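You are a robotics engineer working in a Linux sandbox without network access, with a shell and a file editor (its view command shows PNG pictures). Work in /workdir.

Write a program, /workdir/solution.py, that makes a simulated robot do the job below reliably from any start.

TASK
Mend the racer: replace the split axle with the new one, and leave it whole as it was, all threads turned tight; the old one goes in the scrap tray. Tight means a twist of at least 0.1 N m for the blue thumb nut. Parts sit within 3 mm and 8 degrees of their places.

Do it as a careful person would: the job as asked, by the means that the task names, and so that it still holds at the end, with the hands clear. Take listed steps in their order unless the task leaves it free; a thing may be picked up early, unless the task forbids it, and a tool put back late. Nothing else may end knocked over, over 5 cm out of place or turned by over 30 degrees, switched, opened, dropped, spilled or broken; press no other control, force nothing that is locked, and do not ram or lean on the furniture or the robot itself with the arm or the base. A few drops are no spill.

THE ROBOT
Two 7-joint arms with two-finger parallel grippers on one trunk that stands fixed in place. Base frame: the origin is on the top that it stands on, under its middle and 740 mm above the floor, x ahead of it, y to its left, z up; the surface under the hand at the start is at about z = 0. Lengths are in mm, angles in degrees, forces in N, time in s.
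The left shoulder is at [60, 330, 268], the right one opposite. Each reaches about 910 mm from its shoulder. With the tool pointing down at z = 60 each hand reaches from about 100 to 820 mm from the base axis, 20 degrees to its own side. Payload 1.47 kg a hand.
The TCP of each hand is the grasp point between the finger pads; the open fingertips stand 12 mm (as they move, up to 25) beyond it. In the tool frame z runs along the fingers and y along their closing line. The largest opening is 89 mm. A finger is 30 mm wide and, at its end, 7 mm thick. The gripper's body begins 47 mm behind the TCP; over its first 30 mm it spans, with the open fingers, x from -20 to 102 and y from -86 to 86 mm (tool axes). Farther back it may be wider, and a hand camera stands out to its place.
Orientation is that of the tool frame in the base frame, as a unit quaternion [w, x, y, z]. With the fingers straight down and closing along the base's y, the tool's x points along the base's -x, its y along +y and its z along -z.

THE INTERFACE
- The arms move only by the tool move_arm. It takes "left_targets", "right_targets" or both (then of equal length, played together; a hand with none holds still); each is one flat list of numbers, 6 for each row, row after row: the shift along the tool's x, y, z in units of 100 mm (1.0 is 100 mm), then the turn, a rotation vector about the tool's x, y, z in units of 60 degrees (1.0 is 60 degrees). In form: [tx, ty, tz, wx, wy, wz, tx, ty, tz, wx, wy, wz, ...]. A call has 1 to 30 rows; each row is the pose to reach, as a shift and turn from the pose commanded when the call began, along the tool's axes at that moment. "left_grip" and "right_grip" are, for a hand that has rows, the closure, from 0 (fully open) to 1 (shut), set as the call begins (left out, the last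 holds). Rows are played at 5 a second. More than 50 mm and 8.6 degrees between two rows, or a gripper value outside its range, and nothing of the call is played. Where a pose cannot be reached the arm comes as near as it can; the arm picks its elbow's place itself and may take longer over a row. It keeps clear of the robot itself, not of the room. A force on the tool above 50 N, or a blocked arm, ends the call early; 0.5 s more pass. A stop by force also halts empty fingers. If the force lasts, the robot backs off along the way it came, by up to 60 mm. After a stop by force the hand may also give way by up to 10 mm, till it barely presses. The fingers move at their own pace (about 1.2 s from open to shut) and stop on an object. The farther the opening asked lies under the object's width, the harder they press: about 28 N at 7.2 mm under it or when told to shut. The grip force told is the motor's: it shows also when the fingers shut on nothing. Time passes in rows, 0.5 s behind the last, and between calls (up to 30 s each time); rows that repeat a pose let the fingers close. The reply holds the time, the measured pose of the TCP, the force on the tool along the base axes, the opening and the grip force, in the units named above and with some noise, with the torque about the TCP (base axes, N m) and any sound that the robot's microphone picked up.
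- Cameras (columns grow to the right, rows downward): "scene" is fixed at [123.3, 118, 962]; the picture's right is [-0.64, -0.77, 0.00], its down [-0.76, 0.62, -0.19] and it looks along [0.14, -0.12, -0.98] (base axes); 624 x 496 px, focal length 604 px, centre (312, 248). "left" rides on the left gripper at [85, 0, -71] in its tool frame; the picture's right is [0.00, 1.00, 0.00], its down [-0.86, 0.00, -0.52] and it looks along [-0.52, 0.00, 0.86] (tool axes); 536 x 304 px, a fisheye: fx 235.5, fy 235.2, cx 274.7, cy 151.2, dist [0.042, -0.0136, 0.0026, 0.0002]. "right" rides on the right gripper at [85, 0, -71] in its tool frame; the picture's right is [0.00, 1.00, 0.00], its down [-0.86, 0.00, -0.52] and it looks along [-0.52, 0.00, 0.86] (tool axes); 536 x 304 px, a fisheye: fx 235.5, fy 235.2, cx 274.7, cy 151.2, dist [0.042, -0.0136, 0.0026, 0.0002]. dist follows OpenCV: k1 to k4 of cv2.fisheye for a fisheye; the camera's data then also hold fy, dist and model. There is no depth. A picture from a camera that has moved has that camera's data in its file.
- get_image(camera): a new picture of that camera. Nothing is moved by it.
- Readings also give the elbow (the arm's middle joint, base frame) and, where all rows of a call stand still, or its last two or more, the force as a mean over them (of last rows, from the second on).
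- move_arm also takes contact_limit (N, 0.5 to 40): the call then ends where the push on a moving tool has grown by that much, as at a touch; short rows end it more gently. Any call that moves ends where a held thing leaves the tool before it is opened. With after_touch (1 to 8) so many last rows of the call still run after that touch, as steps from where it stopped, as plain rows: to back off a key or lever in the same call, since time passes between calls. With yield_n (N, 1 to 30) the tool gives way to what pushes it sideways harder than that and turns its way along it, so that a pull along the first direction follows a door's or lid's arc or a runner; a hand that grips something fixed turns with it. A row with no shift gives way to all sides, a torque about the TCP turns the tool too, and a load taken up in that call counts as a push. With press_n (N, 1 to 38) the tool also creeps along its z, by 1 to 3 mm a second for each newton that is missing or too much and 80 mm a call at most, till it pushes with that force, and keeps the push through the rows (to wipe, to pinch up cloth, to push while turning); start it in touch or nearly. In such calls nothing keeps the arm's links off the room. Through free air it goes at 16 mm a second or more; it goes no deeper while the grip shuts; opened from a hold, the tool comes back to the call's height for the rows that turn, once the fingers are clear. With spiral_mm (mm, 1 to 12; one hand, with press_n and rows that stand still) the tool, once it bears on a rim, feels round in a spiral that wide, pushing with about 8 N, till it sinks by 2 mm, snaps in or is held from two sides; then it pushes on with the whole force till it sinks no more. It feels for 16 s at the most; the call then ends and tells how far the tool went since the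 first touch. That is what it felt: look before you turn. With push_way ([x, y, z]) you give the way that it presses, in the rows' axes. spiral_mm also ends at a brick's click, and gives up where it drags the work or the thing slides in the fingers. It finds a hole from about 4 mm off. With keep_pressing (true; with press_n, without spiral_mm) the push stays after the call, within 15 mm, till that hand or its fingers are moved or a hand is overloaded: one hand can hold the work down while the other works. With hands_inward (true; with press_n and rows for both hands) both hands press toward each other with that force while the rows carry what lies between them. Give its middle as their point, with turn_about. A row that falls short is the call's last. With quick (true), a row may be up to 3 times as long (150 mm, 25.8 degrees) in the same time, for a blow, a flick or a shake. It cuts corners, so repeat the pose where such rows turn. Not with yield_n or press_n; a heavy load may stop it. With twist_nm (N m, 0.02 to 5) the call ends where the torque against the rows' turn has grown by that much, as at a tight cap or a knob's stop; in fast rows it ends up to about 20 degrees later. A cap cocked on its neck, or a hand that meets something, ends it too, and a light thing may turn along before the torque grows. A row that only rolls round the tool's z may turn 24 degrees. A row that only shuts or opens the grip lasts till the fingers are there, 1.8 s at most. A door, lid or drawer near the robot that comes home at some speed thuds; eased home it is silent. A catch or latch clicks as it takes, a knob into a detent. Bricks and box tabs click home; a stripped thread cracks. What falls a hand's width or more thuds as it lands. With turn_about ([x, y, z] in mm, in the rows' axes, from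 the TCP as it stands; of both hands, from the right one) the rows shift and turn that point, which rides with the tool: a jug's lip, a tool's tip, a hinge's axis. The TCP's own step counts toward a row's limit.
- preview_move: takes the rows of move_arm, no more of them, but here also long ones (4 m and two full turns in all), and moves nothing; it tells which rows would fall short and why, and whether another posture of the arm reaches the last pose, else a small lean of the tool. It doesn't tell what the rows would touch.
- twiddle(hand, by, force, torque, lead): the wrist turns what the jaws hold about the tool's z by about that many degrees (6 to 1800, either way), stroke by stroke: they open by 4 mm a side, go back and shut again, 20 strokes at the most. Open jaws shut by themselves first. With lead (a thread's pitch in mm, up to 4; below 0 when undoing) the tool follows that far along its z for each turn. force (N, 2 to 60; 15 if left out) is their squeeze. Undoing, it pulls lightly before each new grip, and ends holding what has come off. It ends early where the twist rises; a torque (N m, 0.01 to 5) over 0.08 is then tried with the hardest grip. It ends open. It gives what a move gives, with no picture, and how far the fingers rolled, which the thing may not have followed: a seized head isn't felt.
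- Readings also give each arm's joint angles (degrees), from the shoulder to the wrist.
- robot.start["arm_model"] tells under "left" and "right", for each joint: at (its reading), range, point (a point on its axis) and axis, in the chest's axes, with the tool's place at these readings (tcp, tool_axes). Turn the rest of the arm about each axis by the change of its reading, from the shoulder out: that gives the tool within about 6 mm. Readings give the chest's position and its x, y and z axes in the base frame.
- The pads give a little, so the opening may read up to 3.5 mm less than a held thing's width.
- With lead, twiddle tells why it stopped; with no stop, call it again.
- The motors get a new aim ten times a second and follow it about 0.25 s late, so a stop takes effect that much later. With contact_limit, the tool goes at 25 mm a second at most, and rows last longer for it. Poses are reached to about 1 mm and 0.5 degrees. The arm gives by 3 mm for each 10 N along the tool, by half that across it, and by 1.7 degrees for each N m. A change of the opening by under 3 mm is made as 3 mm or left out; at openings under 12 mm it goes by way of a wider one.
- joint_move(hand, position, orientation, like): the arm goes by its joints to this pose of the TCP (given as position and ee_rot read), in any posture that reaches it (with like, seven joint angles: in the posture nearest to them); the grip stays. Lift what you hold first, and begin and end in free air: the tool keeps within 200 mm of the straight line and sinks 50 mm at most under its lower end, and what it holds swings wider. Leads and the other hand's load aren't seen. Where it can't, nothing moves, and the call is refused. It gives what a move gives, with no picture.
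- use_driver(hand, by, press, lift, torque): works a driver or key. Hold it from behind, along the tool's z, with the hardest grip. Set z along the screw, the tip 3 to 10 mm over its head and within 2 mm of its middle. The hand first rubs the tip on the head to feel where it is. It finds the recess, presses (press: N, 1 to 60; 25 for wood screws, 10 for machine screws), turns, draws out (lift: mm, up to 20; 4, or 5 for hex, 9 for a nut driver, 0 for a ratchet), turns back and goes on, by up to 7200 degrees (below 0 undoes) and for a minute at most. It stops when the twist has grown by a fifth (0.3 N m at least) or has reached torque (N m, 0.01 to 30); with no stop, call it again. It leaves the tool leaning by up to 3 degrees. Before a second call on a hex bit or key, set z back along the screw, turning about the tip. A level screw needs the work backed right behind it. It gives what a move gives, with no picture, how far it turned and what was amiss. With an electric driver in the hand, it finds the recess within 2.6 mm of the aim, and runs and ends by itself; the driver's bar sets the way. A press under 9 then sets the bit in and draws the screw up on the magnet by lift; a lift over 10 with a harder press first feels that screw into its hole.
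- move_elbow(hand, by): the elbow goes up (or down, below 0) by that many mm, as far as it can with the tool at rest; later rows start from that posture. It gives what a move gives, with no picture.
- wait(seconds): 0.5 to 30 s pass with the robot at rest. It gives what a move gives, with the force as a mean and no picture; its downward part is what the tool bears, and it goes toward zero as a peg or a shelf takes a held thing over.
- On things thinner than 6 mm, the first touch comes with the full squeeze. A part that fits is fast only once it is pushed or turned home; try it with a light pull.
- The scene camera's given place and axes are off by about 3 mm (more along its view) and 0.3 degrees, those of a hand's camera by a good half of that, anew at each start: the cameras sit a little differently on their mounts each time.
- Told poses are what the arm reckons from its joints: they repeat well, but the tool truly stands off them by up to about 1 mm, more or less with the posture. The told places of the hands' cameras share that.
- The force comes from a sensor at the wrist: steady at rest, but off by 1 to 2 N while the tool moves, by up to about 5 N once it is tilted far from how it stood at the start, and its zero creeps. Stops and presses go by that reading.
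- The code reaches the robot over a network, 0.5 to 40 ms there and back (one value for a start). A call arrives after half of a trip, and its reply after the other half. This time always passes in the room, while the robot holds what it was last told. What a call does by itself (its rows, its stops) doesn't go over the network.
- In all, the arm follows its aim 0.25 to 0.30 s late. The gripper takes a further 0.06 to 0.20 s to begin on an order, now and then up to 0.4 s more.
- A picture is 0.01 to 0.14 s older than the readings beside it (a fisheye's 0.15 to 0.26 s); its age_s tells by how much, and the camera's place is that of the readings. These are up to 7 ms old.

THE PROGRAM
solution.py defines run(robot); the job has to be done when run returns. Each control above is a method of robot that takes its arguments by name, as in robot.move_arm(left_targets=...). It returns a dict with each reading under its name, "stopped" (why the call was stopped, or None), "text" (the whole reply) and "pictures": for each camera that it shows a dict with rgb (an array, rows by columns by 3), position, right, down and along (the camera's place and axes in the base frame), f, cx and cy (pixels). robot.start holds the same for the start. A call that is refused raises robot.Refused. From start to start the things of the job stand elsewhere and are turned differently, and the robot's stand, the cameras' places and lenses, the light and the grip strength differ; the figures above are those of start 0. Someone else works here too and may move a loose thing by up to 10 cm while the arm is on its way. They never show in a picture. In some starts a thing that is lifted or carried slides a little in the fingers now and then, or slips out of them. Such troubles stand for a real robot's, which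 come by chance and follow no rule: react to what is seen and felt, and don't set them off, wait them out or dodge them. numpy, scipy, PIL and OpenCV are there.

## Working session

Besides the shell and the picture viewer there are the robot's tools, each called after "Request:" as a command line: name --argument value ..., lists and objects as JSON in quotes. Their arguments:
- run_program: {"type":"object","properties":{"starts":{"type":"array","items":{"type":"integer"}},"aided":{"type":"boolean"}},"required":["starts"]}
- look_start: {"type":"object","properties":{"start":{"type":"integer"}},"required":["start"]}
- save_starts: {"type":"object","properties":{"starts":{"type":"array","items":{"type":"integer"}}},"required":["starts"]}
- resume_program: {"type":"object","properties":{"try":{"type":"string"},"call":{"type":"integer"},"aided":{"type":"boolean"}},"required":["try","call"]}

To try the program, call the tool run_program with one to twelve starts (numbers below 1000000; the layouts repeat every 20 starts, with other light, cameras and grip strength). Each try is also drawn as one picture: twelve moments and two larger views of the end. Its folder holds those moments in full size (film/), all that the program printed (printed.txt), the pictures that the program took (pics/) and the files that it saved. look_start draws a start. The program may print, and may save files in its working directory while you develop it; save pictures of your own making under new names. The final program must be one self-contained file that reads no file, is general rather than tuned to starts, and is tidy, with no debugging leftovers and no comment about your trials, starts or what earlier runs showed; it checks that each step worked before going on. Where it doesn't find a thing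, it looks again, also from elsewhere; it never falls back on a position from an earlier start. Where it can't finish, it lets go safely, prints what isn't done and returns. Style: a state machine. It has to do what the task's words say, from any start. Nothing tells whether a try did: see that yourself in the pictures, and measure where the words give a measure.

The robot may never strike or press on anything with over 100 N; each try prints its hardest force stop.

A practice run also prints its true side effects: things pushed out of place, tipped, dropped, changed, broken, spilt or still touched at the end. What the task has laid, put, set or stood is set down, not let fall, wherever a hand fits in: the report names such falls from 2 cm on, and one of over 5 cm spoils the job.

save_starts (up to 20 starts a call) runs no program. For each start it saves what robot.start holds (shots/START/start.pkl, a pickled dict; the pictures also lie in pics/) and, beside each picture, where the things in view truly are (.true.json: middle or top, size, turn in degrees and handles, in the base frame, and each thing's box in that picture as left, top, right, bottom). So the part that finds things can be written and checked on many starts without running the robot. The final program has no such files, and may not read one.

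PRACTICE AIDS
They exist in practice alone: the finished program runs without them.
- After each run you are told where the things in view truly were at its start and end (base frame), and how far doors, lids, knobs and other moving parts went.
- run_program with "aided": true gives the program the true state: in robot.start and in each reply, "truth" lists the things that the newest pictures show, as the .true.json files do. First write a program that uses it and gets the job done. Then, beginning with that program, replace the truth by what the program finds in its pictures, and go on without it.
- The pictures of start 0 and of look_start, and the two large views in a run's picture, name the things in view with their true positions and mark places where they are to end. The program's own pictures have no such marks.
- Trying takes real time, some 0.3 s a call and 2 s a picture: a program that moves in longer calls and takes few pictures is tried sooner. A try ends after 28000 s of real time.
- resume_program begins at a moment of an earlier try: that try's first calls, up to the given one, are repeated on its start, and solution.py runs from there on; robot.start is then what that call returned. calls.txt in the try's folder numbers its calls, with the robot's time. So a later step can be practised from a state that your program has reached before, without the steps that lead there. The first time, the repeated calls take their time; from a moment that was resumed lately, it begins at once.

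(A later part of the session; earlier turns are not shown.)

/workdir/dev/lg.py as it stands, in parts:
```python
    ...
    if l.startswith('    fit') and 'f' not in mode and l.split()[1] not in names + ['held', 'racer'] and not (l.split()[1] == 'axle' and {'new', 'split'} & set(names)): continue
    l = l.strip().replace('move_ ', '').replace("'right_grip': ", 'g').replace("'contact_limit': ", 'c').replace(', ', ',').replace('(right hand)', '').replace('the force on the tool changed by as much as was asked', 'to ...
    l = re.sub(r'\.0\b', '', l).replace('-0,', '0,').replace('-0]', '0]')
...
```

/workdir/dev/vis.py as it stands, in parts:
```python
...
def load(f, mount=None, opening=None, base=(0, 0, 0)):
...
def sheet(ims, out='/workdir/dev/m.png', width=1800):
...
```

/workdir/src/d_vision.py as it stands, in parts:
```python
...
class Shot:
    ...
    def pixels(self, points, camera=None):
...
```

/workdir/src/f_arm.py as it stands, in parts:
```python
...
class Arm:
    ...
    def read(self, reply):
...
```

Request:
run_program --starts '[55,64,61,66,68,70,72,74,77,78,79,65]' --aided true

```text
start 55: the program ran to its end; ended at 822 s after 513 calls; force stops 0; side effects: none; picture: runs/019_start55/film.png
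truly, at the start (base frame, mm): narrow axle middle [280.0, 28.0, 29.0], turned -90.0 degrees; new axle middle [316.0, -292.0, 26.0], turned 92.0 degrees; green racer body middle [280.0, -16.0, 54.0], turned -90.0 degrees; white racer wing middle [280.0, -96.0, 62.0], turned -90.0 degrees; blue thumb nut middle [280.0, 4.0, 63.0], turned -90.0 degrees; blue thumb nut middle [280.0, -74.0, 68.0], turned -90.0 degrees; split axle middle [280.0, -92.0, 29.0], turned -90.0 degrees; scrap tray top [345.0, 205.0, 12.0], turned -90.0 degrees; scrap tray middle [345.0, 205.0, 23.0], turned -90.0 degrees; racer leaflet middle [589.0, -18.0, 133.0], turned -87.0 degrees; racer chassis middle [280.0, -30.0, 44.0], turned -90.0 degrees; racer repair kit board middle [325.0, -30.0, 14.0], turned -90.0 degrees; red t-shirt middle [433.0, 451.0, 32.0], its own corners (two of the hem, then the upper outer ends) [[354.0, 447.0, 1.0], [426.0, 456.0, 1.0], [482.0, 353.0, 1.0], [378.0, 528.0, 1.0]], the middle of its top edge [516.0, 430.0, 5.0], 20% lying open
truly, at the end (base frame, mm): narrow axle middle [280.0, 28.0, 29.0], turned -91.0 degrees; new axle middle [279.0, -92.0, 29.0], turned 89.0 degrees; green racer body middle [280.0, -17.0, 54.0], turned -90.0 degrees; white racer wing middle [280.0, -97.0, 62.0], turned -89.0 degrees; blue thumb nut middle [280.0, 4.0, 63.0], turned -105.0 degrees; blue thumb nut middle [280.0, -74.0, 68.0], turned 41.0 degrees; split axle middle [347.0, 206.0, 30.0], turned -90.0 degrees; scrap tray top [345.0, 205.0, 12.0], turned -90.0 degrees; racer chassis middle [280.0, -30.0, 44.0], turned -91.0 degrees; racer repair kit board middle [325.0, -30.0, 14.0], turned -90.0 degrees; red t-shirt middle [433.0, 451.0, 32.0], its own corners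 (two of the hem, then the upper outer ends) [[354.0, 447.0, 1.0], [426.0, 456.0, 1.0], [482.0, 353.0, 1.0], [378.0, 528.0, 1.0]], the middle of its top edge [516.0, 430.0, 5.0], 20% lying open; racer leaflet middle [589.0, -18.0, 133.0], turned -87.0 degrees; scrap tray middle [345.0, 205.0, 23.0], turned -90.0 degrees; blue plug middle [187.0, 662.0, 6.0], turned -90.0 degrees
822.1 ('The racer is whole again with its new axle and tight nuts;

start 64: the program ran to its end; ended at 3707 s after 1686 calls; force stops 0; side effects: none; picture: runs/019_start64/film.png
truly, at the start (base frame, mm): narrow axle middle [230.0, -22.0, 29.0], turned -90.0 degrees; new axle middle [267.0, -354.0, 26.0], turned 171.0 degrees; green racer body middle [230.0, -66.0, 54.0], turned -90.0 degrees; white racer wing middle [230.0, -146.0, 62.0], turned -90.0 degrees; blue thumb nut middle [230.0, -46.0, 63.0], turned -90.0 degrees; blue thumb nut middle [230.0, -124.0, 68.0], turned -90.0 degrees; split axle middle [230.0, -142.0, 29.0], turned -90.0 degrees; scrap tray top [295.0, 155.0, 12.0], turned -90.0 degrees; racer leaflet middle [540.0, -62.0, 133.0], turned -84.0 degrees; scrap tray middle [295.0, 155.0, 23.0], turned -90.0 degrees; racer chassis middle [230.0, -80.0, 44.0], turned -90.0 degrees; racer repair kit board middle [275.0, -80.0, 14.0], turned -90.0 degrees; red t-shirt middle [383.0, 401.0, 32.0], its own corners (two of the hem, then the upper outer ends) [[304.0, 397.0, 1.0], [376.0, 406.0, 1.0], [432.0, 303.0, 1.0], [328.0, 478.0, 1.0]], the middle of its top edge [466.0, 380.0, 5.0], 20% lying open
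truly, at the end (base frame, mm): narrow axle middle [233.0, -21.0, 29.0], turned -90.0 degrees; new axle middle [233.0, -142.0, 29.0], turned -90.0 degrees; green racer body middle [233.0, -66.0, 54.0], turned -91.0 degrees; white racer wing middle [232.0, -146.0, 62.0], turned -90.0 degrees; blue thumb nut middle [233.0, -45.0, 63.0], turned -90.0 degrees; blue thumb nut middle [232.0, -123.0, 68.0], turned -140.0 degrees; split axle middle [299.0, 157.0, 30.0], turned -90.0 degrees; scrap tray top [297.0, 156.0, 12.0], turned -90.0 degrees; racer chassis middle [232.0, -79.0, 44.0], turned -90.0 degrees; racer repair kit board middle [277.0, -79.0, 14.0], turned -90.0 degrees; racer leaflet middle [540.0, -62.0, 133.0], turned -84.0 degrees; red t-shirt middle [383.0, 401.0, 32.0], its own corners (two of the hem, then the upper outer ends) [[304.0, 397.0, 1.0], [376.0, 406.0, 1.0], [432.0, 303.0, 1.0], [328.0, 478.0, 1.0]], the middle of its top edge [466.0, 380.0, 5.0], 20% lying open; scrap tray middle [297.0, 156.0, 23.0], turned -90.0 degrees; blue plug middle [137.0, 612.0, 6.0], turned -90.0 degrees; blue plug middle [137.0, 658.0, 6.0], turned -90.0 degrees
3703.8 ('Not done:', 'the front nut is not tight')

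start 61: the program ran to its end; ended at 746 s after 457 calls; force stops 0; side effects: none; picture: runs/019_start61/film.png
truly, at the start (base frame, mm): narrow axle middle [230.0, -22.0, 29.0], turned -90.0 degrees; new axle middle [243.0, -323.0, 26.0], turned -139.0 degrees; green racer body middle [230.0, -67.0, 54.0], turned -90.0 degrees; white racer wing middle [230.0, -147.0, 62.0], turned -90.0 degrees; blue thumb nut middle [230.0, -46.0, 63.0], turned -90.0 degrees; blue thumb nut middle [230.0, -124.0, 68.0], turned -90.0 degrees; split axle middle [230.0, -142.0, 29.0], turned -90.0 degrees; scrap tray top [295.0, 155.0, 12.0], turned -90.0 degrees; scrap tray middle [295.0, 155.0, 23.0], turned -90.0 degrees; racer leaflet middle [548.0, -94.0, 133.0], turned -93.0 degrees; racer chassis middle [230.0, -80.0, 44.0], turned -90.0 degrees; racer repair kit board middle [275.0, -80.0, 14.0], turned -90.0 degrees; red t-shirt middle [383.0, 401.0, 32.0], its own corners (two of the hem, then the upper outer ends) [[304.0, 396.0, 1.0], [376.0, 406.0, 1.0], [432.0, 303.0, 1.0], [328.0, 478.0, 1.0]], the middle of its top edge [466.0, 379.0, 5.0], 20% lying open
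truly, at the end (base frame, mm): narrow axle middle [230.0, -21.0, 29.0], turned -90.0 degrees; new axle middle [229.0, -141.0, 29.0], turned -91.0 degrees; green racer body middle [230.0, -66.0, 54.0], turned -91.0 degrees; white racer wing middle [229.0, -146.0, 62.0], turned -92.0 degrees; blue thumb nut middle [231.0, -46.0, 63.0], turned 93.0 degrees; blue thumb nut middle [230.0, -124.0, 68.0], turned -40.0 degrees; split axle middle [296.0, 154.0, 30.0], turned -90.0 degrees; scrap tray top [295.0, 155.0, 12.0], turned -90.0 degrees; racer chassis middle [230.0, -80.0, 44.0], turned -91.0 degrees; racer repair kit board middle [275.0, -80.0, 14.0], turned -90.0 degrees; red t-shirt middle [383.0, 401.0, 32.0], its own corners (two of the hem, then the upper outer ends) [[304.0, 396.0, 1.0], [376.0, 406.0, 1.0], [432.0, 303.0, 1.0], [328.0, 478.0, 1.0]], the middle of its top edge [466.0, 379.0, 5.0], 20% lying open; racer leaflet middle [548.0, -94.0, 133.0], turned -93.0 degrees; scrap tray middle [295.0, 155.0, 23.0], turned -90.0 degrees; blue plug middle [137.0, 612.0, 6.0], turned -90.0 degrees; blue plug middle [137.0, 658.0, 6.0], turned -90.0 degrees
745.8 ('The racer is whole again with its new axle and tight nuts;

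start 66: the program ran to its end; ended at 975 s after 590 calls; force stops 0; side effects: none; picture: runs/019_start66/film.png
truly, at the start (base frame, mm): narrow axle middle [230.0, -22.0, 29.0], turned -90.0 degrees; new axle middle [315.0, -322.0, 26.0], turned 86.0 degrees; green racer body middle [230.0, -66.0, 54.0], turned -90.0 degrees; white racer wing middle [230.0, -146.0, 62.0], turned -90.0 degrees; blue thumb nut middle [230.0, -46.0, 63.0], turned -90.0 degrees; blue thumb nut middle [230.0, -124.0, 68.0], turned -90.0 degrees; split axle middle [230.0, -142.0, 29.0], turned -90.0 degrees; scrap tray top [295.0, 155.0, 12.0], turned -90.0 degrees; racer leaflet middle [552.0, -20.0, 133.0], turned -87.0 degrees; scrap tray middle [295.0, 155.0, 23.0], turned -90.0 degrees; racer chassis middle [230.0, -80.0, 44.0], turned -90.0 degrees; racer repair kit board middle [275.0, -80.0, 14.0], turned -90.0 degrees; red t-shirt middle [383.0, 401.0, 32.0], its own corners (two of the hem, then the upper outer ends) [[304.0, 397.0, 1.0], [376.0, 406.0, 1.0], [432.0, 303.0, 1.0], [328.0, 478.0, 1.0]], the middle of its top edge [466.0, 380.0, 5.0], 20% lying open
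truly, at the end (base frame, mm): narrow axle middle [231.0, -22.0, 29.0], turned -89.0 degrees; new axle middle [231.0, -143.0, 29.0], turned 90.0 degrees; green racer body middle [231.0, -67.0, 54.0], turned -91.0 degrees; white racer wing middle [230.0, -147.0, 62.0], turned -91.0 degrees; blue thumb nut middle [231.0, -46.0, 63.0], turned 92.0 degrees; blue thumb nut middle [230.0, -124.0, 68.0], turned 11.0 degrees; split axle middle [297.0, 154.0, 30.0], turned -90.0 degrees; scrap tray top [295.0, 155.0, 12.0], turned -90.0 degrees; racer chassis middle [230.0, -80.0, 44.0], turned -91.0 degrees; racer repair kit board middle [275.0, -80.0, 14.0], turned -90.0 degrees; red t-shirt middle [383.0, 401.0, 32.0], its own corners (two of the hem, then the upper outer ends) [[304.0, 397.0, 1.0], [376.0, 406.0, 1.0], [432.0, 303.0, 1.0], [328.0, 478.0, 1.0]], the middle of its top edge [466.0, 380.0, 5.0], 20% lying open; racer leaflet middle [552.0, -20.0, 133.0], turned -87.0 degrees; scrap tray middle [295.0, 155.0, 23.0], turned -90.0 degrees; blue plug middle [137.0, 612.0, 6.0], turned -90.0 degrees; blue plug middle [137.0, 658.0, 6.0], turned -90.0 degrees
974.6 ('The racer is whole again with its new axle and tight nuts;

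start 68: the program ran to its end; ended at 3703 s after 1701 calls; force stops 0; side effects: none; picture: runs/019_start68/film.png
truly, at the start (base frame, mm): narrow axle middle [280.0, 28.0, 29.0], turned -90.0 degrees; new axle middle [290.0, -215.0, 26.0], turned -90.0 degrees; green racer body middle [280.0, -16.0, 54.0], turned -90.0 degrees; white racer wing middle [280.0, -96.0, 62.0], turned -90.0 degrees; blue thumb nut middle [280.0, 4.0, 63.0], turned -90.0 degrees; blue thumb nut middle [280.0, -74.0, 68.0], turned -90.0 degrees; split axle middle [280.0, -92.0, 29.0], turned -90.0 degrees; scrap tray top [345.0, 205.0, 12.0], turned -90.0 degrees; scrap tray middle [345.0, 205.0, 23.0], turned -90.0 degrees; racer chassis middle [280.0, -30.0, 44.0], turned -90.0 degrees; racer repair kit board middle [325.0, -30.0, 14.0], turned -90.0 degrees; racer leaflet middle [583.0, -6.0, 133.0], turned -88.0 degrees; red t-shirt middle [433.0, 451.0, 32.0], its own corners (two of the hem, then the upper outer ends) [[354.0, 447.0, 1.0], [426.0, 456.0, 1.0], [482.0, 353.0, 1.0], [378.0, 528.0, 1.0]], the middle of its top edge [516.0, 430.0, 5.0], 20% lying open
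truly, at the end (base frame, mm): narrow axle middle [280.0, 28.0, 29.0], turned -89.0 degrees; new axle middle [282.0, -92.0, 29.0], turned -89.0 degrees; green racer body middle [280.0, -16.0, 54.0], turned -89.0 degrees; white racer wing middle [282.0, -97.0, 62.0], turned -88.0 degrees; blue thumb nut middle [248.0, 124.0, 15.0], turned 78.0 degrees; blue thumb nut middle [282.0, -74.0, 68.0], turned -35.0 degrees; split axle middle [347.0, 207.0, 30.0], turned -90.0 degrees; scrap tray top [346.0, 206.0, 12.0], turned -90.0 degrees; racer chassis middle [281.0, -30.0, 44.0], turned -89.0 degrees; racer repair kit board middle [326.0, -29.0, 14.0], turned -90.0 degrees; racer leaflet middle [583.0, -6.0, 133.0], turned -88.0 degrees; red t-shirt middle [433.0, 451.0, 32.0], its own corners (two of the hem, then the upper outer ends) [[354.0, 447.0, 1.0], [426.0, 456.0, 1.0], [482.0, 353.0, 1.0], [378.0, 528.0, 1.0]], the middle of its top edge [516.0, 430.0, 5.0], 20% lying open; scrap tray middle [346.0, 206.0, 23.0], turned -90.0 degrees; blue plug middle [187.0, 662.0, 6.0], turned -90.0 degrees; blue plug middle [187.0, 708.0, 6.0], turned -90.0 degrees
3699.2 ('Not done:', 'the front nut is not on the racer; the rear n

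start 70: the program ran to its end; ended at 958 s after 571 calls; force stops 0; side effects: none; picture: runs/019_start70/film.png
truly, at the start (base frame, mm): narrow axle middle [230.0, -22.0, 29.0], turned -90.0 degrees; new axle middle [283.0, -352.0, 26.0], turned -121.0 degrees; green racer body middle [230.0, -66.0, 54.0], turned -90.0 degrees; white racer wing middle [230.0, -146.0, 62.0], turned -90.0 degrees; blue thumb nut middle [230.0, -46.0, 63.0], turned -90.0 degrees; blue thumb nut middle [230.0, -124.0, 68.0], turned -90.0 degrees; split axle middle [230.0, -142.0, 29.0], turned -90.0 degrees; scrap tray top [295.0, 155.0, 12.0], turned -90.0 degrees; racer leaflet middle [547.0, -43.0, 133.0], turned -91.0 degrees; scrap tray middle [295.0, 155.0, 23.0], turned -90.0 degrees; racer chassis middle [230.0, -80.0, 44.0], turned -90.0 degrees; racer repair kit board middle [275.0, -80.0, 14.0], turned -90.0 degrees; red t-shirt middle [383.0, 401.0, 32.0], its own corners (two of the hem, then the upper outer ends) [[304.0, 397.0, 1.0], [376.0, 406.0, 1.0], [432.0, 303.0, 1.0], [328.0, 478.0, 1.0]], the middle of its top edge [466.0, 380.0, 5.0], 20% lying open
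truly, at the end (base frame, mm): narrow axle middle [232.0, -22.0, 29.0], turned -90.0 degrees; new axle middle [231.0, -142.0, 29.0], turned -90.0 degrees; green racer body middle [231.0, -67.0, 54.0], turned -91.0 degrees; white racer wing middle [230.0, -147.0, 62.0], turned -90.0 degrees; blue thumb nut middle [231.0, -46.0, 63.0], turned 94.0 degrees; blue thumb nut middle [230.0, -124.0, 68.0], turned -37.0 degrees; split axle middle [296.0, 156.0, 30.0], turned 90.0 degrees; scrap tray top [295.0, 155.0, 12.0], turned -90.0 degrees; racer chassis middle [230.0, -80.0, 44.0], turned -91.0 degrees; racer repair kit board middle [275.0, -80.0, 14.0], turned -90.0 degrees; red t-shirt middle [383.0, 401.0, 32.0], its own corners (two of the hem, then the upper outer ends) [[304.0, 397.0, 1.0], [376.0, 406.0, 1.0], [432.0, 303.0, 1.0], [328.0, 478.0, 1.0]], the middle of its top edge [466.0, 380.0, 5.0], 20% lying open; racer leaflet middle [547.0, -43.0, 133.0], turned -91.0 degrees; scrap tray middle [295.0, 155.0, 23.0], turned -90.0 degrees; blue plug middle [137.0, 612.0, 6.0], turned -90.0 degrees; blue plug middle [137.0, 658.0, 6.0], turned -90.0 degrees
957.7 ('The racer is whole again with its new axle and tight nuts;

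start 72: the program ran to its end; ended at 1125 s after 697 calls; force stops 0; side effects: none; picture: runs/019_start72/film.png
truly, at the start (base frame, mm): narrow axle middle [230.0, -22.0, 29.0], turned -90.0 degrees; new axle middle [240.0, -265.0, 26.0], turned -90.0 degrees; green racer body middle [230.0, -66.0, 54.0], turned -90.0 degrees; white racer wing middle [230.0, -146.0, 62.0], turned -90.0 degrees; blue thumb nut middle [230.0, -46.0, 63.0], turned -90.0 degrees; blue thumb nut middle [230.0, -124.0, 68.0], turned -90.0 degrees; split axle middle [230.0, -142.0, 29.0], turned -90.0 degrees; scrap tray top [295.0, 155.0, 12.0], turned -90.0 degrees; scrap tray middle [295.0, 155.0, 23.0], turned -90.0 degrees; racer leaflet middle [540.0, -93.0, 133.0], turned -87.0 degrees; racer chassis middle [230.0, -80.0, 44.0], turned -90.0 degrees; racer repair kit board middle [275.0, -80.0, 14.0], turned -90.0 degrees; red t-shirt middle [383.0, 401.0, 32.0], its own corners (two of the hem, then the upper outer ends) [[304.0, 397.0, 1.0], [376.0, 406.0, 1.0], [432.0, 303.0, 1.0], [328.0, 478.0, 1.0]], the middle of its top edge [466.0, 380.0, 5.0], 20% lying open
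truly, at the end (base frame, mm): narrow axle middle [230.0, -22.0, 29.0], turned -91.0 degrees; new axle middle [230.0, -142.0, 29.0], turned -90.0 degrees; green racer body middle [230.0, -66.0, 54.0], turned -90.0 degrees; white racer wing middle [229.0, -146.0, 62.0], turned -91.0 degrees; blue thumb nut middle [231.0, -46.0, 63.0], turned -80.0 degrees; blue thumb nut middle [230.0, -124.0, 68.0], turned -42.0 degrees; split axle middle [296.0, 154.0, 30.0], turned 89.0 degrees; scrap tray top [295.0, 155.0, 12.0], turned -90.0 degrees; racer chassis middle [230.0, -80.0, 44.0], turned -91.0 degrees; racer repair kit board middle [275.0, -80.0, 14.0], turned -90.0 degrees; red t-shirt middle [383.0, 401.0, 32.0], its own corners (two of the hem, then the upper outer ends) [[304.0, 397.0, 1.0], [376.0, 406.0, 1.0], [432.0, 303.0, 1.0], [328.0, 478.0, 1.0]], the middle of its top edge [466.0, 380.0, 5.0], 20% lying open; racer leaflet middle [540.0, -93.0, 133.0], turned -87.0 degrees; scrap tray middle [295.0, 155.0, 23.0], turned -90.0 degrees; blue plug middle [137.0, 612.0, 6.0], turned -90.0 degrees
1125.4 ('The racer is whole again with its new axle and tight nuts;

start 74: the program ran to its end; ended at 771 s after 483 calls; force stops 0; side effects: none; picture: runs/019_start74/film.png
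truly, at the start (base frame, mm): narrow axle middle [230.0, -22.0, 29.0], turned -90.0 degrees; new axle middle [240.0, -265.0, 26.0], turned -90.0 degrees; green racer body middle [230.0, -66.0, 54.0], turned -90.0 degrees; white racer wing middle [230.0, -146.0, 62.0], turned -90.0 degrees; blue thumb nut middle [230.0, -46.0, 63.0], turned -90.0 degrees; blue thumb nut middle [230.0, -124.0, 68.0], turned -90.0 degrees; split axle middle [230.0, -142.0, 29.0], turned -90.0 degrees; scrap tray top [295.0, 155.0, 12.0], turned -90.0 degrees; racer leaflet middle [524.0, -144.0, 133.0], turned -90.0 degrees; scrap tray middle [295.0, 155.0, 23.0], turned -90.0 degrees; racer chassis middle [230.0, -80.0, 44.0], turned -90.0 degrees; racer repair kit board middle [275.0, -80.0, 14.0], turned -90.0 degrees; red t-shirt middle [383.0, 401.0, 32.0], its own corners (two of the hem, then the upper outer ends) [[304.0, 397.0, 1.0], [376.0, 406.0, 1.0], [432.0, 303.0, 1.0], [328.0, 478.0, 1.0]], the middle of its top edge [466.0, 380.0, 5.0], 20% lying open
truly, at the end (base frame, mm): narrow axle middle [230.0, -21.0, 29.0], turned -90.0 degrees; new axle middle [230.0, -141.0, 29.0], turned -90.0 degrees; green racer body middle [230.0, -65.0, 54.0], turned -91.0 degrees; white racer wing middle [229.0, -145.0, 62.0], turned -91.0 degrees; blue thumb nut middle [231.0, -46.0, 63.0], turned -50.0 degrees; blue thumb nut middle [230.0, -124.0, 68.0], turned -38.0 degrees; split axle middle [297.0, 154.0, 30.0], turned -91.0 degrees; scrap tray top [295.0, 155.0, 12.0], turned -90.0 degrees; racer chassis middle [230.0, -80.0, 44.0], turned -91.0 degrees; racer repair kit board middle [275.0, -80.0, 14.0], turned -90.0 degrees; racer leaflet middle [524.0, -144.0, 133.0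], turned -90.0 degrees; red t-shirt middle [383.0, 401.0, 32.0], its own corners (two of the hem, then the upper outer ends) [[304.0, 397.0, 1.0], [376.0, 406.0, 1.0], [432.0, 303.0, 1.0], [328.0, 478.0, 1.0]], the middle of its top edge [466.0, 380.0, 5.0], 20% lying open; scrap tray middle [295.0, 155.0, 23.0], turned -90.0 degrees; blue plug middle [137.0, 612.0, 6.0], turned -90.0 degrees; blue plug middle [137.0, 658.0, 6.0], turned -90.0 degrees
771.0 ('The racer is whole again with its new axle and tight nuts;

start 77: the program ran to its end; ended at 666 s after 428 calls; force stops 0; side effects: none; picture: runs/019_start77/film.png
truly, at the start (base frame, mm): narrow axle middle [230.0, -22.0, 29.0], turned -90.0 degrees; new axle middle [268.0, -361.0, 26.0], turned 45.0 degrees; green racer body middle [230.0, -66.0, 54.0], turned -90.0 degrees; white racer wing middle [230.0, -146.0, 62.0], turned -90.0 degrees; blue thumb nut middle [230.0, -46.0, 63.0], turned -90.0 degrees; blue thumb nut middle [230.0, -124.0, 68.0], turned -90.0 degrees; split axle middle [230.0, -142.0, 29.0], turned -90.0 degrees; scrap tray top [295.0, 155.0, 12.0], turned -90.0 degrees; racer leaflet middle [548.0, -74.0, 133.0], turned -86.0 degrees; scrap tray middle [295.0, 155.0, 23.0], turned -90.0 degrees; racer repair kit board middle [275.0, -80.0, 14.0], turned -90.0 degrees; racer chassis middle [230.0, -80.0, 44.0], turned -90.0 degrees; red t-shirt middle [383.0, 401.0, 32.0], its own corners (two of the hem, then the upper outer ends) [[304.0, 397.0, 1.0], [376.0, 406.0, 1.0], [432.0, 303.0, 1.0], [328.0, 478.0, 1.0]], the middle of its top edge [466.0, 380.0, 5.0], 20% lying open
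truly, at the end (base frame, mm): narrow axle middle [229.0, -21.0, 29.0], turned -90.0 degrees; new axle middle [111.0, -577.0, 18.0], turned 64.0 degrees; green racer body middle [329.0, -64.0, 24.0], turned -90.0 degrees; white racer wing middle [340.0, -234.0, 16.0], turned -89.0 degrees; blue thumb nut middle [197.0, 73.0, 15.0], turned 9.0 degrees; blue thumb nut middle [312.0, -317.0, 15.0], turned -130.0 degrees; split axle middle [296.0, 154.0, 30.0], turned -90.0 degrees; scrap tray top [295.0, 155.0, 12.0], turned -90.0 degrees; scrap tray middle [295.0, 155.0, 23.0], turned -90.0 degrees; red t-shirt middle [383.0, 401.0, 32.0], its own corners (two of the hem, then the upper outer ends) [[304.0, 397.0, 1.0], [376.0, 406.0, 1.0], [432.0, 303.0, 1.0], [328.0, 478.0, 1.0]], the middle of its top edge [466.0, 380.0, 5.0], 20% lying open; racer chassis middle [230.0, -80.0, 44.0], turned -90.0 degrees; racer repair kit board middle [275.0, -80.0, 14.0], turned -90.0 degrees; racer leaflet middle [548.0, -74.0, 133.0], turned -86.0 degrees; blue plug middle [137.0, 612.0, 6.0], turned -90.0 degrees; blue plug middle [137.0, 658.0, 6.0], turned -90.0 degrees
663.7 ('Not done:', 'the new axle is not on the racer; the front n

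start 78: the program ran to its end; ended at 1766 s after 1079 calls; force stops 0; side effects: none; picture: runs/019_start78/film.png
truly, at the start (base frame, mm): narrow axle middle [230.0, -22.0, 29.0], turned -90.0 degrees; new axle middle [301.0, -341.0, 26.0], turned 20.0 degrees; green racer body middle [230.0, -66.0, 54.0], turned -90.0 degrees; white racer wing middle [230.0, -146.0, 62.0], turned -90.0 degrees; blue thumb nut middle [230.0, -46.0, 63.0], turned -90.0 degrees; blue thumb nut middle [230.0, -124.0, 68.0], turned -90.0 degrees; split axle middle [230.0, -142.0, 29.0], turned -90.0 degrees; scrap tray top [295.0, 155.0, 12.0], turned -90.0 degrees; racer leaflet middle [547.0, -2.0, 133.0], turned -88.0 degrees; scrap tray middle [295.0, 155.0, 23.0], turned -90.0 degrees; racer chassis middle [230.0, -80.0, 44.0], turned -90.0 degrees; racer repair kit board middle [275.0, -80.0, 14.0], turned -90.0 degrees; red t-shirt middle [383.0, 401.0, 32.0], its own corners (two of the hem, then the upper outer ends) [[304.0, 397.0, 1.0], [376.0, 406.0, 1.0], [432.0, 303.0, 1.0], [328.0, 478.0, 1.0]], the middle of its top edge [466.0, 380.0, 5.0], 20% lying open
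truly, at the end (base frame, mm): narrow axle middle [230.0, -22.0, 29.0], turned -90.0 degrees; new axle middle [229.0, -142.0, 29.0], turned 89.0 degrees; green racer body middle [231.0, -67.0, 54.0], turned -91.0 degrees; white racer wing middle [230.0, -146.0, 62.0], turned -90.0 degrees; blue thumb nut middle [231.0, -46.0, 63.0], turned 93.0 degrees; blue thumb nut middle [230.0, -124.0, 68.0], turned -160.0 degrees; split axle middle [296.0, 155.0, 30.0], turned -90.0 degrees; scrap tray top [295.0, 155.0, 12.0], turned -90.0 degrees; racer chassis middle [230.0, -80.0, 44.0], turned -91.0 degrees; racer repair kit board middle [275.0, -80.0, 14.0], turned -90.0 degrees; red t-shirt middle [383.0, 401.0, 32.0], its own corners (two of the hem, then the upper outer ends) [[304.0, 397.0, 1.0], [376.0, 406.0, 1.0], [432.0, 303.0, 1.0], [328.0, 478.0, 1.0]], the middle of its top edge [466.0, 380.0, 5.0], 20% lying open; scrap tray middle [295.0, 155.0, 23.0], turned -90.0 degrees; racer leaflet middle [547.0, -2.0, 133.0], turned -88.0 degrees; blue plug middle [137.0, 612.0, 6.0], turned -90.0 degrees; blue plug middle [137.0, 658.0, 6.0], turned -90.0 degrees
1766.2 ('The racer is whole again with its new axle and tight nuts;

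start 79: the program ran to its end; ended at 1407 s after 846 calls; force stops 0; side effects: none; picture: runs/019_start79/film.png
truly, at the start (base frame, mm): narrow axle middle [230.0, -22.0, 29.0], turned -90.0 degrees; new axle middle [240.0, -265.0, 26.0], turned -90.0 degrees; green racer body middle [230.0, -66.0, 54.0], turned -90.0 degrees; white racer wing middle [230.0, -146.0, 62.0], turned -90.0 degrees; blue thumb nut middle [230.0, -46.0, 63.0], turned -90.0 degrees; blue thumb nut middle [230.0, -124.0, 68.0], turned -90.0 degrees; split axle middle [230.0, -142.0, 29.0], turned -90.0 degrees; scrap tray top [295.0, 155.0, 12.0], turned -90.0 degrees; racer leaflet middle [541.0, -149.0, 133.0], turned -84.0 degrees; scrap tray middle [295.0, 155.0, 23.0], turned -90.0 degrees; racer chassis middle [230.0, -80.0, 44.0], turned -90.0 degrees; racer repair kit board middle [275.0, -80.0, 14.0], turned -90.0 degrees; red t-shirt middle [383.0, 401.0, 32.0], its own corners (two of the hem, then the upper outer ends) [[304.0, 397.0, 1.0], [376.0, 406.0, 1.0], [432.0, 303.0, 1.0], [328.0, 478.0, 1.0]], the middle of its top edge [466.0, 380.0, 5.0], 20% lying open
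truly, at the end (base frame, mm): narrow axle middle [231.0, -22.0, 29.0], turned -90.0 degrees; new axle middle [229.0, -141.0, 29.0], turned -91.0 degrees; green racer body middle [230.0, -66.0, 54.0], turned -91.0 degrees; white racer wing middle [229.0, -146.0, 62.0], turned -91.0 degrees; blue thumb nut middle [231.0, -46.0, 63.0], turned 177.0 degrees; blue thumb nut middle [230.0, -124.0, 68.0], turned -60.0 degrees; split axle middle [295.0, 156.0, 30.0], turned 90.0 degrees; scrap tray top [295.0, 155.0, 12.0], turned -90.0 degrees; racer chassis middle [230.0, -80.0, 44.0], turned -91.0 degrees; racer repair kit board middle [275.0, -80.0, 14.0], turned -90.0 degrees; red t-shirt middle [383.0, 401.0, 32.0], its own corners (two of the hem, then the upper outer ends) [[304.0, 397.0, 1.0], [376.0, 406.0, 1.0], [432.0, 303.0, 1.0], [328.0, 478.0, 1.0]], the middle of its top edge [466.0, 380.0, 5.0], 20% lying open; racer leaflet middle [541.0, -149.0, 133.0], turned -84.0 degrees; scrap tray middle [295.0, 155.0, 23.0], turned -90.0 degrees; blue plug middle [137.0, 612.0, 6.0], turned -90.0 degrees; blue plug middle [137.0, 658.0, 6.0], turned -90.0 degrees
1407.0 ('The racer is whole again with its new axle and tight nuts;

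start 65: the program ran to its end; ended at 1092 s after 640 calls; force stops 0; side effects: none; picture: runs/019_start65/film.png
truly, at the start (base frame, mm): narrow axle middle [280.0, -72.0, 29.0], turned -90.0 degrees; new axle middle [311.0, -392.0, 26.0], turned -135.0 degrees; green racer body middle [280.0, -117.0, 54.0], turned -90.0 degrees; white racer wing middle [280.0, -197.0, 62.0], turned -90.0 degrees; blue thumb nut middle [280.0, -96.0, 63.0], turned -90.0 degrees; blue thumb nut middle [280.0, -174.0, 68.0], turned -90.0 degrees; split axle middle [280.0, -192.0, 29.0], turned -90.0 degrees; scrap tray top [345.0, 105.0, 12.0], turned -90.0 degrees; scrap tray middle [345.0, 105.0, 23.0], turned -90.0 degrees; racer leaflet middle [603.0, -182.0, 133.0], turned -90.0 degrees; racer repair kit board middle [325.0, -130.0, 14.0], turned -90.0 degrees; racer chassis middle [280.0, -130.0, 44.0], turned -90.0 degrees; red t-shirt middle [433.0, 351.0, 32.0], its own corners (two of the hem, then the upper outer ends) [[354.0, 346.0, 1.0], [426.0, 356.0, 1.0], [482.0, 253.0, 1.0], [378.0, 428.0, 1.0]], the middle of its top edge [516.0, 329.0, 5.0], 20% lying open
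truly, at the end (base frame, mm): narrow axle middle [281.0, -73.0, 29.0], turned -90.0 degrees; new axle middle [280.0, -193.0, 29.0], turned 89.0 degrees; green racer body middle [280.0, -118.0, 54.0], turned -91.0 degrees; white racer wing middle [279.0, -198.0, 62.0], turned -91.0 degrees; blue thumb nut middle [281.0, -97.0, 63.0], turned 61.0 degrees; blue thumb nut middle [280.0, -175.0, 68.0], turned -41.0 degrees; split axle middle [346.0, 106.0, 30.0], turned -90.0 degrees; scrap tray top [345.0, 105.0, 12.0], turned -90.0 degrees; racer chassis middle [280.0, -131.0, 44.0], turned -91.0 degrees; racer repair kit board middle [325.0, -130.0, 14.0], turned -90.0 degrees; racer leaflet middle [603.0, -182.0, 133.0], turned -90.0 degrees; red t-shirt middle [433.0, 351.0, 32.0], its own corners (two of the hem, then the upper outer ends) [[354.0, 346.0, 1.0], [426.0, 356.0, 1.0], [482.0, 253.0, 1.0], [378.0, 428.0, 1.0]], the middle of its top edge [516.0, 329.0, 5.0], 20% lying open; scrap tray middle [345.0, 105.0, 23.0], turned -90.0 degrees
1091.8 ('The racer is whole again with its new axle and tight nuts;
```

```bash
cd /workdir; for s in 64 68 77 78 79; do dev/sm.sh 019_start$s | cut -c1-90 | awk '{k=$0; sub(/^ *[0-9]+ /,"",k); if (k!=p) print; p=k}' | head -24; done
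```

```text
== 019_start64
 149 DROP front nut board [-22, 116, 106]
 170   hunt front nut true [203, 72, 15] t180 a0.87 
 343 DROP rear nut board [105, -237, 86]
 363   hunt rear nut true [337, -318, 15] t0 a0.96 
 667 DROP body racer [0, -5, 102]
 688   hunt body true [230, -67, 54] t0 a0.92 
 727 DROP wing racer [1, -88, 102]
 748   hunt wing true [232, -146, 62] t0 a0.96 
 1194 screw_down: the front nut does not take on its thread
 3704 Not done: the front nut is not tight
== 019_start68
 259 DROP rear nut board [9, -176, 108]
 279   hunt rear nut true [291, -249, 15] t180 a0.88 
 479 DROP split axle tray [13, -5, 115]
 499   hunt split axle true [302, -40, 40] t27 a0.92 
 991 screw_down: the rear nut does not take on its thread
 3681 screw_down: the rear nut does not get tight
 3699 Not done: the front nut is not on the racer; the rear nut is not tight; the front nu
== 019_start77
 405 DROP new axle racer [27, -207, 109]
 426   hunt new axle true [111, -577, 18] t54 a0.51 BAD err 522 t70
 439   hunt new axle true [111, -577, 18] t54 a0.18 BAD err 578 t112
 475 recover: the new axle is nowhere to be seen
 493   hunt new axle true [111, -577, 18] t54 a0.20 BAD err 605 t105
 539 recover: the new axle is nowhere to be seen
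 556   hunt new axle true [111, -577, 18] t54 a0.21 BAD err 605 t106
 602 recover: the new axle is nowhere to be seen
 619   hunt new axle true [111, -577, 18] t54 a0.20 BAD err 605 t106
 664 recover: the new axle is nowhere to be seen
 664 Not done: the new axle is not on the racer; the front nut is not on the racer; the re
== 019_start78
 296 DROP wing board [24, -104, 104]
 318   hunt wing true [297, -172, 16] t180 a0.95 
 389 lay_aside: the arm fell short
 409   hunt wing true [366, -188, 14] t168 a0.91 
 496   hunt wing true [384, -293, 19] t155 a0.87 
 662   hunt wing true [356, -274, 32] t90 a0.92 
 789   hunt wing true [348, -233, 16] t0 a0.94 
 914 DROP body board [85, 2, 106]
 934   hunt body true [330, -58, 24] t0 a0.92 
 1077 DROP new axle racer [73, -260, 109]
 1099   hunt new axle true [300, -333, 26] t0 a0.95 
 1256 DROP body racer [85, 1, 105]
 1278   hunt body true [300, -61, 24] t0 a0.94 
 1347 lay_aside: the arm was stopped on its way
 1365   hunt body true [303, -61, 24] t0 a0.93 
== 019_start79
 346 DROP split axle tray [22, 38, 115]
 366   hunt split axle true [291, 43, 26] t108 a0.95 
 521 DROP body racer [56, -4, 105]
 542   hunt body true [285, -65, 24] t0 a0.92 
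 702 DROP wing racer [89, -159, 103]
 723   hunt wing true [307, -206, 16] t0 a0.96 
 853 seat: the arm was stopped on its way
 871   hunt rear nut true [289, -265, 15] t0 a1.00 
 974 grasp: the fingers missed the rear nut
 995   hunt rear nut true [311, -172, 15] t0 a1.00 
 1204 DROP front nut racer [-33, 153, 54]
 1225   hunt front nut true [196, 72, 15] t0 a0.91 
```

```bash
cd /workdir; grep -n "HUNT.*nut" runs/019_start64/log.txt runs/019_start68/log.txt | cut -c1-190 | head -12; cat dev/vis.py | head -50
```

```text
runs/019_start64/log.txt:133:    HUNT front nut [11, 12, 13] [202.6, 72.2, 15.9] h-79 t175 agree 0.87 true [([203.0, 72.0, 15.0], -30.0, 180)]
runs/019_start64/log.txt:140:    HUNT front nut [14, 15, 16] [202.5, 72.4, 15.1] h-31 t179 agree 0.98 true [([203.0, 72.0, 15.0], -30.0, 180)]
runs/019_start64/log.txt:161:    HUNT front nut [19, 20, 21] [202.0, 71.8, 16.4] h134 t165 agree 0.92 true [([203.0, 72.0, 15.0], -30.0, 180)]
runs/019_start64/log.txt:168:    HUNT front nut [22, 23, 24] [202.4, 72.1, 14.9] h-58 t178 agree 0.99 true [([203.0, 72.0, 15.0], -30.0, 180)]
runs/019_start64/log.txt:289:    HUNT rear nut [28, 29, 30] [336.9, -318.3, 15.3] h116 t168 agree 0.96 true [([337.0, -318.0, 15.0], -139.0, 0)]
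runs/019_start64/log.txt:304:    HUNT rear nut [31, 32, 33] [337.4, -317.7, 15.0] h-106 t176 agree 0.99 true [([337.0, -318.0, 15.0], -139.0, 0)]
runs/019_start64/log.txt:324:    HUNT rear nut [36, 37, 38] [336.3, -317.4, 15.8] h84 t164 agree 0.94 true [([337.0, -318.0, 15.0], -139.0, 0)]
runs/019_start64/log.txt:339:    HUNT rear nut [39, 40, 41] [337.1, -317.8, 15.4] h127 t176 agree 1.00 true [([337.0, -318.0, 15.0], -139.0, 0)]
runs/019_start68/log.txt:211:    HUNT rear nut [14, 15, 16] [289.9, -248.7, 16.3] h19 t170 agree 0.88 true [([291.0, -249.0, 15.0], -3.0, 180)]
runs/019_start68/log.txt:226:    HUNT rear nut [17, 18, 19] [290.4, -249.1, 15.5] h-95 t175 agree 0.95 true [([291.0, -249.0, 15.0], -3.0, 180)]
runs/019_start68/log.txt:246:    HUNT rear nut [22, 23, 24] [290.1, -248.5, 16.5] h-20 t167 agree 0.88 true [([291.0, -249.0, 15.0], -3.0, 180)]
runs/019_start68/log.txt:261:    HUNT rear nut [25, 26, 27] [290.3, -249.1, 15.3] h-1 t178 agree 0.99 true [([291.0, -249.0, 15.0], -3.0, 180)]
import pickle, sys, os
from PIL import Image
for f in ('a_head', 'b_solids', 'c_parts', 'd_vision', 'e_search'):
    p = f'/workdir/src/{f}.py'
    if os.path.exists(p): exec(compile(open(p).read(), p, 'exec'))
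NOM = pose((85, 0, -71)); 
def load(f, mount=None, opening=None, base=(0, 0, 0)):
    d = pickle.load(open(f, 'rb')); pic = d['pic']
    if 'camera' in d:
        s = Shot(pic, d['camera'], d['fingers']); s.d = d; s.tool = d.get('tool'); s.truth = d.get('truth'); return s
    C = shifted(told_camera(pic), -np.array(base))
    M = pose((85, 0, -71)); M[:3, :3] = np.c_[[0, 1, 0], [-0.8557, 0, -0.5175], [-0.5175, 0, 0.8557]]
    tool = C @ inverse(M)
    if 'pos' in d: tool = pose(d['pos']); tool[:3, :3] = d['rot']; C = tool @ M
    s = Shot(pic, C if mount is None else C @ mount, placed(tool, finger_shape(opening or d.get('open', 89)))); s.tool = tool; s.truth = d['r'].get('truth'); return s
def draw(shot, solids, others=(), scale=3, crop=True, reach=2, gamma=1.0):
    im = cv2.resize((255 * np.clip(shot.rgb / 255, 0, 1) ** gamma).astype(np.uint8), None, fx=scale, fy=scale, interpolation=cv2.INTER_CUBIC)
    m = cv2.resize((shot.visible() < 0.5).astype(np.uint8), None, fx=scale, fy=scale, interpolation=cv2.INTER_NEAREST)
    cv2.drawContours(im, cv2.findContours(m, cv2.RETR_LIST, cv2.CHAIN_APPROX_NONE)[0], -1, (255, 128, 0), 1)
    marks = outline(shot, solids, list(others)) if solids else []
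    if not marks: return im
    P, N, F, S = match_edges(shot, solids, marks, reach)
    E = shot.pixels(P)
    for e, f, s in zip(E, F, S):
        ok = s > 0.5 and np.linalg.norm(e - f) < 1.5
        cv2.circle(im, tuple(((e + 0.5) * scale - 0.5).round().astype(int)), 1, (255, 255, 0) if ok else (255, 0, 255), -1)
    if crop and len(E):
        lo = np.maximum((E.min(0) - 12) * scale, 0).astype(int); hi = ((E.max(0) + 12) * scale).astype(int)
        im = im[lo[1]:hi[1], lo[0]:hi[0]]
    return im
def sheet(ims, out='/workdir/dev/m.png', width=1800):
    rows, cur, w = [], [], 0
    for im in ims:
        if cur and w + im.shape[1] > width: rows.append(cur); cur, w = [], 0
        cur.append(im); w += im.shape[1] + 2
    rows.append(cur)
    R = []
    for r in rows:
        H = max(i.shape[0] for i in r); R.append(np.hstack([np.pad(i, ((0, H + 2 - i.shape[0]), (0, 2), (0, 0))) for i in r]))
    W = max(r.shape[1] for r in R)
    Image.fromarray(np.vstack([np.pad(r, ((0, 0), (0, W - r.shape[1]), (0, 0))) for r in R])).save(out)
def show(T): return f"({T[0,3]:.2f},{T[1,3]:.2f},{T[2,3]:.2f}) h{heading(T):.2f}"
def six(T): return np.round(np.r_[T[:3, 3], turn_of(T)], 2)
```

```bash
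cd /workdir; cat > dev/t1.py <<'EOF'
exec(open('/workdir/dev/vis.py').read())
ims = []
for run, ns, c in (('019_start64', (14, 15, 16), (202.5, 72.3, 15)), ('019_start64', (31, 32, 33), (337.3, -317.8, 15)), ('019_start68', (17, 18, 19), (290.4, -249.1, 15))):
    for n in ns:
        s = load(f'runs/{run}/s{n:03d}.pkl'); u, v = s.pixels(np.array([c]))[0].round().astype(int)
        ims.append(cv2.resize(np.clip(s.rgb[v - 24:v + 24, u - 24:u + 24] * 1.3, 0, 255).astype(np.uint8), None, fx=5, fy=5, interpolation=cv2.INTER_CUBIC))
sheet(ims, width=740)
EOF
python dev/t1.py
```

```text
(no output)
```

View /workdir/dev/m.png

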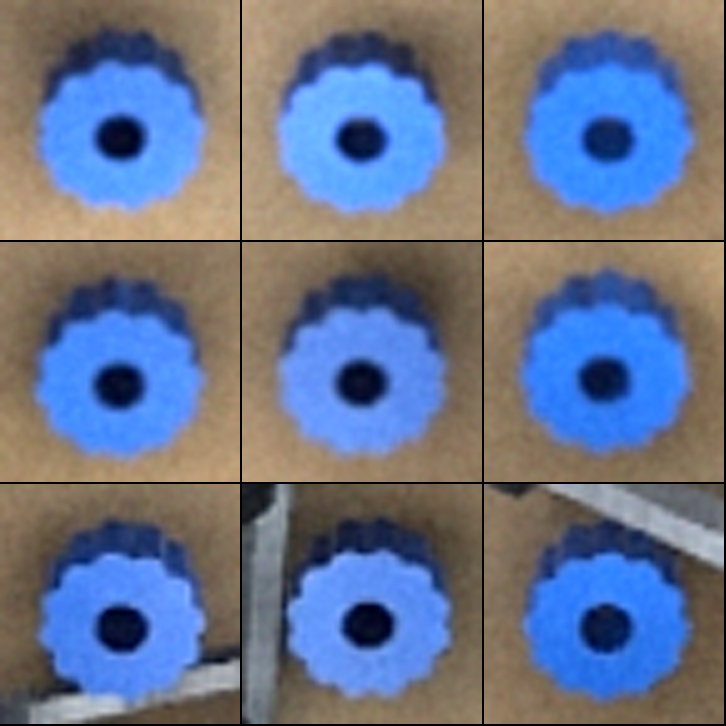

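```bash
cd /workdir; grep -n "STATE s" runs/019_start64/log.txt | sed -n '1,14p' | cut -c1-70 | tail -9; python dev/lg.py 019_start64 935 1010 nut | grep -v "^preview\|^fit" | cut -c1-170 | awk '/STATE seat/{f=1} f' | head -34
```

```text
718:STATE seat rear nut racer 792.2 # 510
727:STATE screw_down rear nut racer 801.9 # 516
811:STATE seat front nut racer 929.8 # 583
824:STATE screw_down front nut racer 943.4 # 593
943:STATE screw_down front nut racer 1218.8 # 700
1066:STATE screw_down front nut racer 1495.2 # 811
1189:STATE screw_down front nut racer 1775.3 # 922
1308:STATE screw_down front nut racer 2045.1 # 1029
1431:STATE screw_down front nut racer 2325.1 # 1140
```

```bash
cd /workdir; sed -n '811,862p' runs/019_start64/log.txt | grep -v "fit\|preview" | sed -E "s/J\[.*, (-?[0-9]+)\]/w\1/; s/move_ //; s/'right_grip': /g/; s/, /,/g; s/\.0\b//g" | awk '!/\{g0/' | cut -c1-190; echo; sed -n '718,775p' runs/019_start64/log.txt | grep -v "fit\|preview" | sed -E "s/J\[.*, (-?[0-9]+)\]/w\1/; s/move_ //; s/'right_grip': /g/; s/, /,/g; s/\.0\b//g" | awk '/twist_nm|contact|STATE/' | cut -c1-190
```

```text
STATE seat front nut racer 929.8 # 583
  #584 931.3 5 [0.1,-0.1,-64.1,-0,-0,0]  -> [199,72.5,106.2] F[0.6,0.1,0.8] Mz 0 o25.6 w-109 
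  #585 933.7 9 [-33.4,-118.9,0.5,-0.1,-0.1,-15.2]  -> [230.6,-46.7,105.5] F[0.5,0,0.9] Mz 0 o25.6 w-129 
  #586 934.8 3 [-0.4,-0.2,3.7,-0.3,-0,0.1]  -> [231.5,-46.9,102.5] F[0.54,0.21,0.99] Mz 0.01 o25.6 w-130 
  #587 SHOT 90 narrow(231,-22,29)y-90t2 new(230,-143,29)y-90t2 body(231,-67,54)y-90t0 wing(230,-147,62)y-90t0 nut(231,-47,82)y-42t180 nut(230,-124,68)y-142t0 split(297,156,30)y-90t0 chassis(
  #588 936 3 [0.5,0.2,5.7,0.2,0.1,0.1]  -> [230.5,-47,96.4] F[0.35,0.17,0.75] Mz 0 o25.6 w-129 
  #589 937.2 3 [-0.3,0,0,0,0,0]  -> [230.6,-46.9,96.6] F[0.21,0.22,0.86] Mz 0.01 o25.6 w-129 
  #590 938.3 3 [-0.2,-0,0,0,0,0]  -> [230.6,-46.9,96.6] F[0.24,0.25,0.86] Mz 0 o25.6 w-129 
  #591 939.5 3 [-0.2,-0,0,0,0,0]  -> [231.6,-46.5,96.4] F[0.27,0.13,0.91] Mz 0 o25.6 w-130 
  #592 940.6 3 [0.4,-0.1,0,0,0,0]  -> [230.5,-47,96.3] F[0.34,0.04,0.94] Mz 0 o25.6 w-129 
  #593 943.4 11 [-0.5,0,10.5,0.1,0.1,-0.3] {'contact_limit': 3} -> [231.5,-46.5,85.6] F[0.1,0.3,1] Mz 0.01 o25.6 w-130 
STATE screw_down front nut racer 943.4 # 593
  #594 948.5 23 [0,0,0.9,0,0,265.5] {'twist_nm': 0.07} -> [231.5,-46.6,85.5] F[0.2,0.2,0.9] Mz 0 o25.6 w126 
  #596 952.8 13 [0,0,-4.5,0,0,-260.8]  -> [230.9,-46.5,89.5] F[0.5,-0.1,0.7] Mz 0 o34.4 w-125 
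  #598 958.9 22 [0,0,0.9,0,0,260.4] {'twist_nm': 0.07} -> [231.1,-46.3,89.4] F[-1,1.2,3.9] Mz 0.01 o24.8 w125 
  #600 963.2 13 [0,0,-0.7,0,0,-260.3]  -> [230.8,-46.8,89.1] F[0.5,0,0.6] Mz 0 o34 w-126 
  #602 969.5 22 [0,0,0.9,0,0,260.8] {'twist_nm': 0.07} -> [231.1,-46.3,89.2] F[-1.1,1.4,4.2] Mz 0.02 o25.2 w126 
  #604 973.8 13 [0,0,-0.1,0,0,-261.4]  -> [231.4,-46.6,88.2] F[0.6,0,0.8] Mz 0 o34.4 w-126 
  #606 980.1 22 [0,0,0.9,0,0,260.9] {'twist_nm': 0.07} -> [231.3,-45.8,88.2] F[-0.6,0.7,3.8] Mz 0.01 o25.6 w125 
  #608 984.4 13 [0,0,-0.2,0,0,-260.3]  -> [231.1,-46.8,87.9] F[0.5,0,1] Mz 0.01 o34.8 w-126 
  #610 990.7 22 [0,0,0.9,0,0,261] {'twist_nm': 0.07} -> [231.2,-46.8,87.5] F[0.3,0,1.4] Mz 0 o24.8 w126 
  #612 994.8 13 [0,0,1,0,0,-260.6]  -> [231.2,-46.3,85.8] F[0.4,0.1,0.8] Mz 0 o34 w-126 
  #614 1001.7 22 [0,0,0.9,0,0,260.6] {'twist_nm': 0.07} -> [231.4,-46.1,85.7] F[-0.2,0.2,4.4] Mz 0.01 o25.2 w126 
  #616 1006 13 [0,0,-0.3,0,0,-260.9]  -> [231,-46.6,84.9] F[0.5,0,1] Mz 0 o34.4 w-126 
  #618 1012.1 22 [0,0,0.9,0,0,261] {'twist_nm': 0.07} -> [231.2,-46.5,84.9] F[-0.1,0.2,1.5] Mz 0 o25.6 w126 
  #620 1016.2 13 [0,0,0.1,0,0,-261.5]  -> [231.5,-46.2,84.7] F[0.4,0,0.9] Mz 0 o34.8 w-127 
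  #622 1022.2 22 [0,0,0.9,0,0,261.5] {'twist_nm': 0.07} -> [231.2,-46.5,83.8] F[-0.9,1.2,3.8] Mz 0.01 o24.8 w126 
  #624 1026.5 13 [0,0,-1,0,0,-261.6]  -> [231.3,-46.6,84.5] F[0.7,0.2,1.1] Mz 0 o34 w-127 
  #626 1033.9 22 [0,0,0.9,0,0,262] {'twist_nm': 0.07} -> [231.3,-46.1,84.5] F[-0.4,-0.2,4.9] Mz 0.01 o25.2 w127 
  #628 1038 13 [0,0,-0.6,0,0,-262.1]  -> [231.7,-46.4,84.2] F[0.3,0.1,1.2] Mz 0 o34.4 w-127 
  #630 1044.5 22 [0,0,0.9,0,0,262.3] {'twist_nm': 0.07} -> [230.9,-46.2,84] F[-0.9,2,3.7] Mz 0.01 o25.6 w126 

STATE seat rear nut racer 792.2 # 510
  #516 801.9 12 [0,-0,11.1,0.2,0.1,0.4] {'contact_limit': 3} -> [231,-124,95.9] F[0.2,0.2,1] Mz 0.01 o25.6 w-139 ["stopped in row 8 (right hand): the force on the tool changed by as much as 
STATE screw_down rear nut racer 801.9 # 516
  #517 807 23 [0,0,1,0,0,273.7] {'twist_nm': 0.07} -> [230.7,-123.9,94.9] F[-1.9,0.1,1.9] Mz -0.01 o25.6 w104 
  #518 808.2 3 [0,0,0.1,0,0,31.2] {'twist_nm': 0.07} -> [230.9,-123.9,94.8] F[-2.5,-0.3,2.1] Mz 0.02 o25.6 w132 
  #522 818.5 21 [0,0,0.8,0,0,241.1] {'twist_nm': 0.07} -> [230.9,-124.2,94.3] F[-3,2.7,1.6] Mz 0.02 o25.6 w108 
  #526 829 21 [0,0,0.8,0,0,244.5] {'twist_nm': 0.07} -> [230.5,-123.9,93.4] F[-2.9,2.7,1.3] Mz 0.02 o25.6 w109 
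  #530 839.2 21 [0,0,0.8,0,0,243.5] {'twist_nm': 0.07} -> [230.6,-123.8,92.9] F[0.1,0.9,0.9] Mz -0.01 o25.2 w108 
  #534 849 21 [0,0,0.8,0,0,243.4] {'twist_nm': 0.07} -> [230.7,-123.9,91.7] F[-3.4,2.5,1.5] Mz 0.02 o24.8 w109 
  #538 859.9 21 [0,0,0.8,0,0,243.8] {'twist_nm': 0.07} -> [231,-124.1,91.7] F[-2.1,0.3,2.1] Mz 0 o24.8 w108 
  #542 870.2 21 [0,0,0.8,0,0,244.1] {'twist_nm': 0.07} -> [231,-123.9,90] F[-0.2,0.9,0.9] Mz 0.02 o25.2 w109 
  #546 881 21 [0,0,0.8,0,0,243.8] {'twist_nm': 0.07} -> [230.6,-123.9,89.1] F[-0.9,1,1] Mz -0.01 o25.2 w109 
  #550 889.8 21 [0,0,0.8,0,0,244] {'twist_nm': 0.07} -> [230.8,-124.5,89.7] F[0.6,-0.4,0.7] Mz -0.07 o25.6 w22 ['stopped in row 14 (right hand): the torque grew by the amount asked; the comm
STATE inspect rear nut racer 902.4 # 561
```

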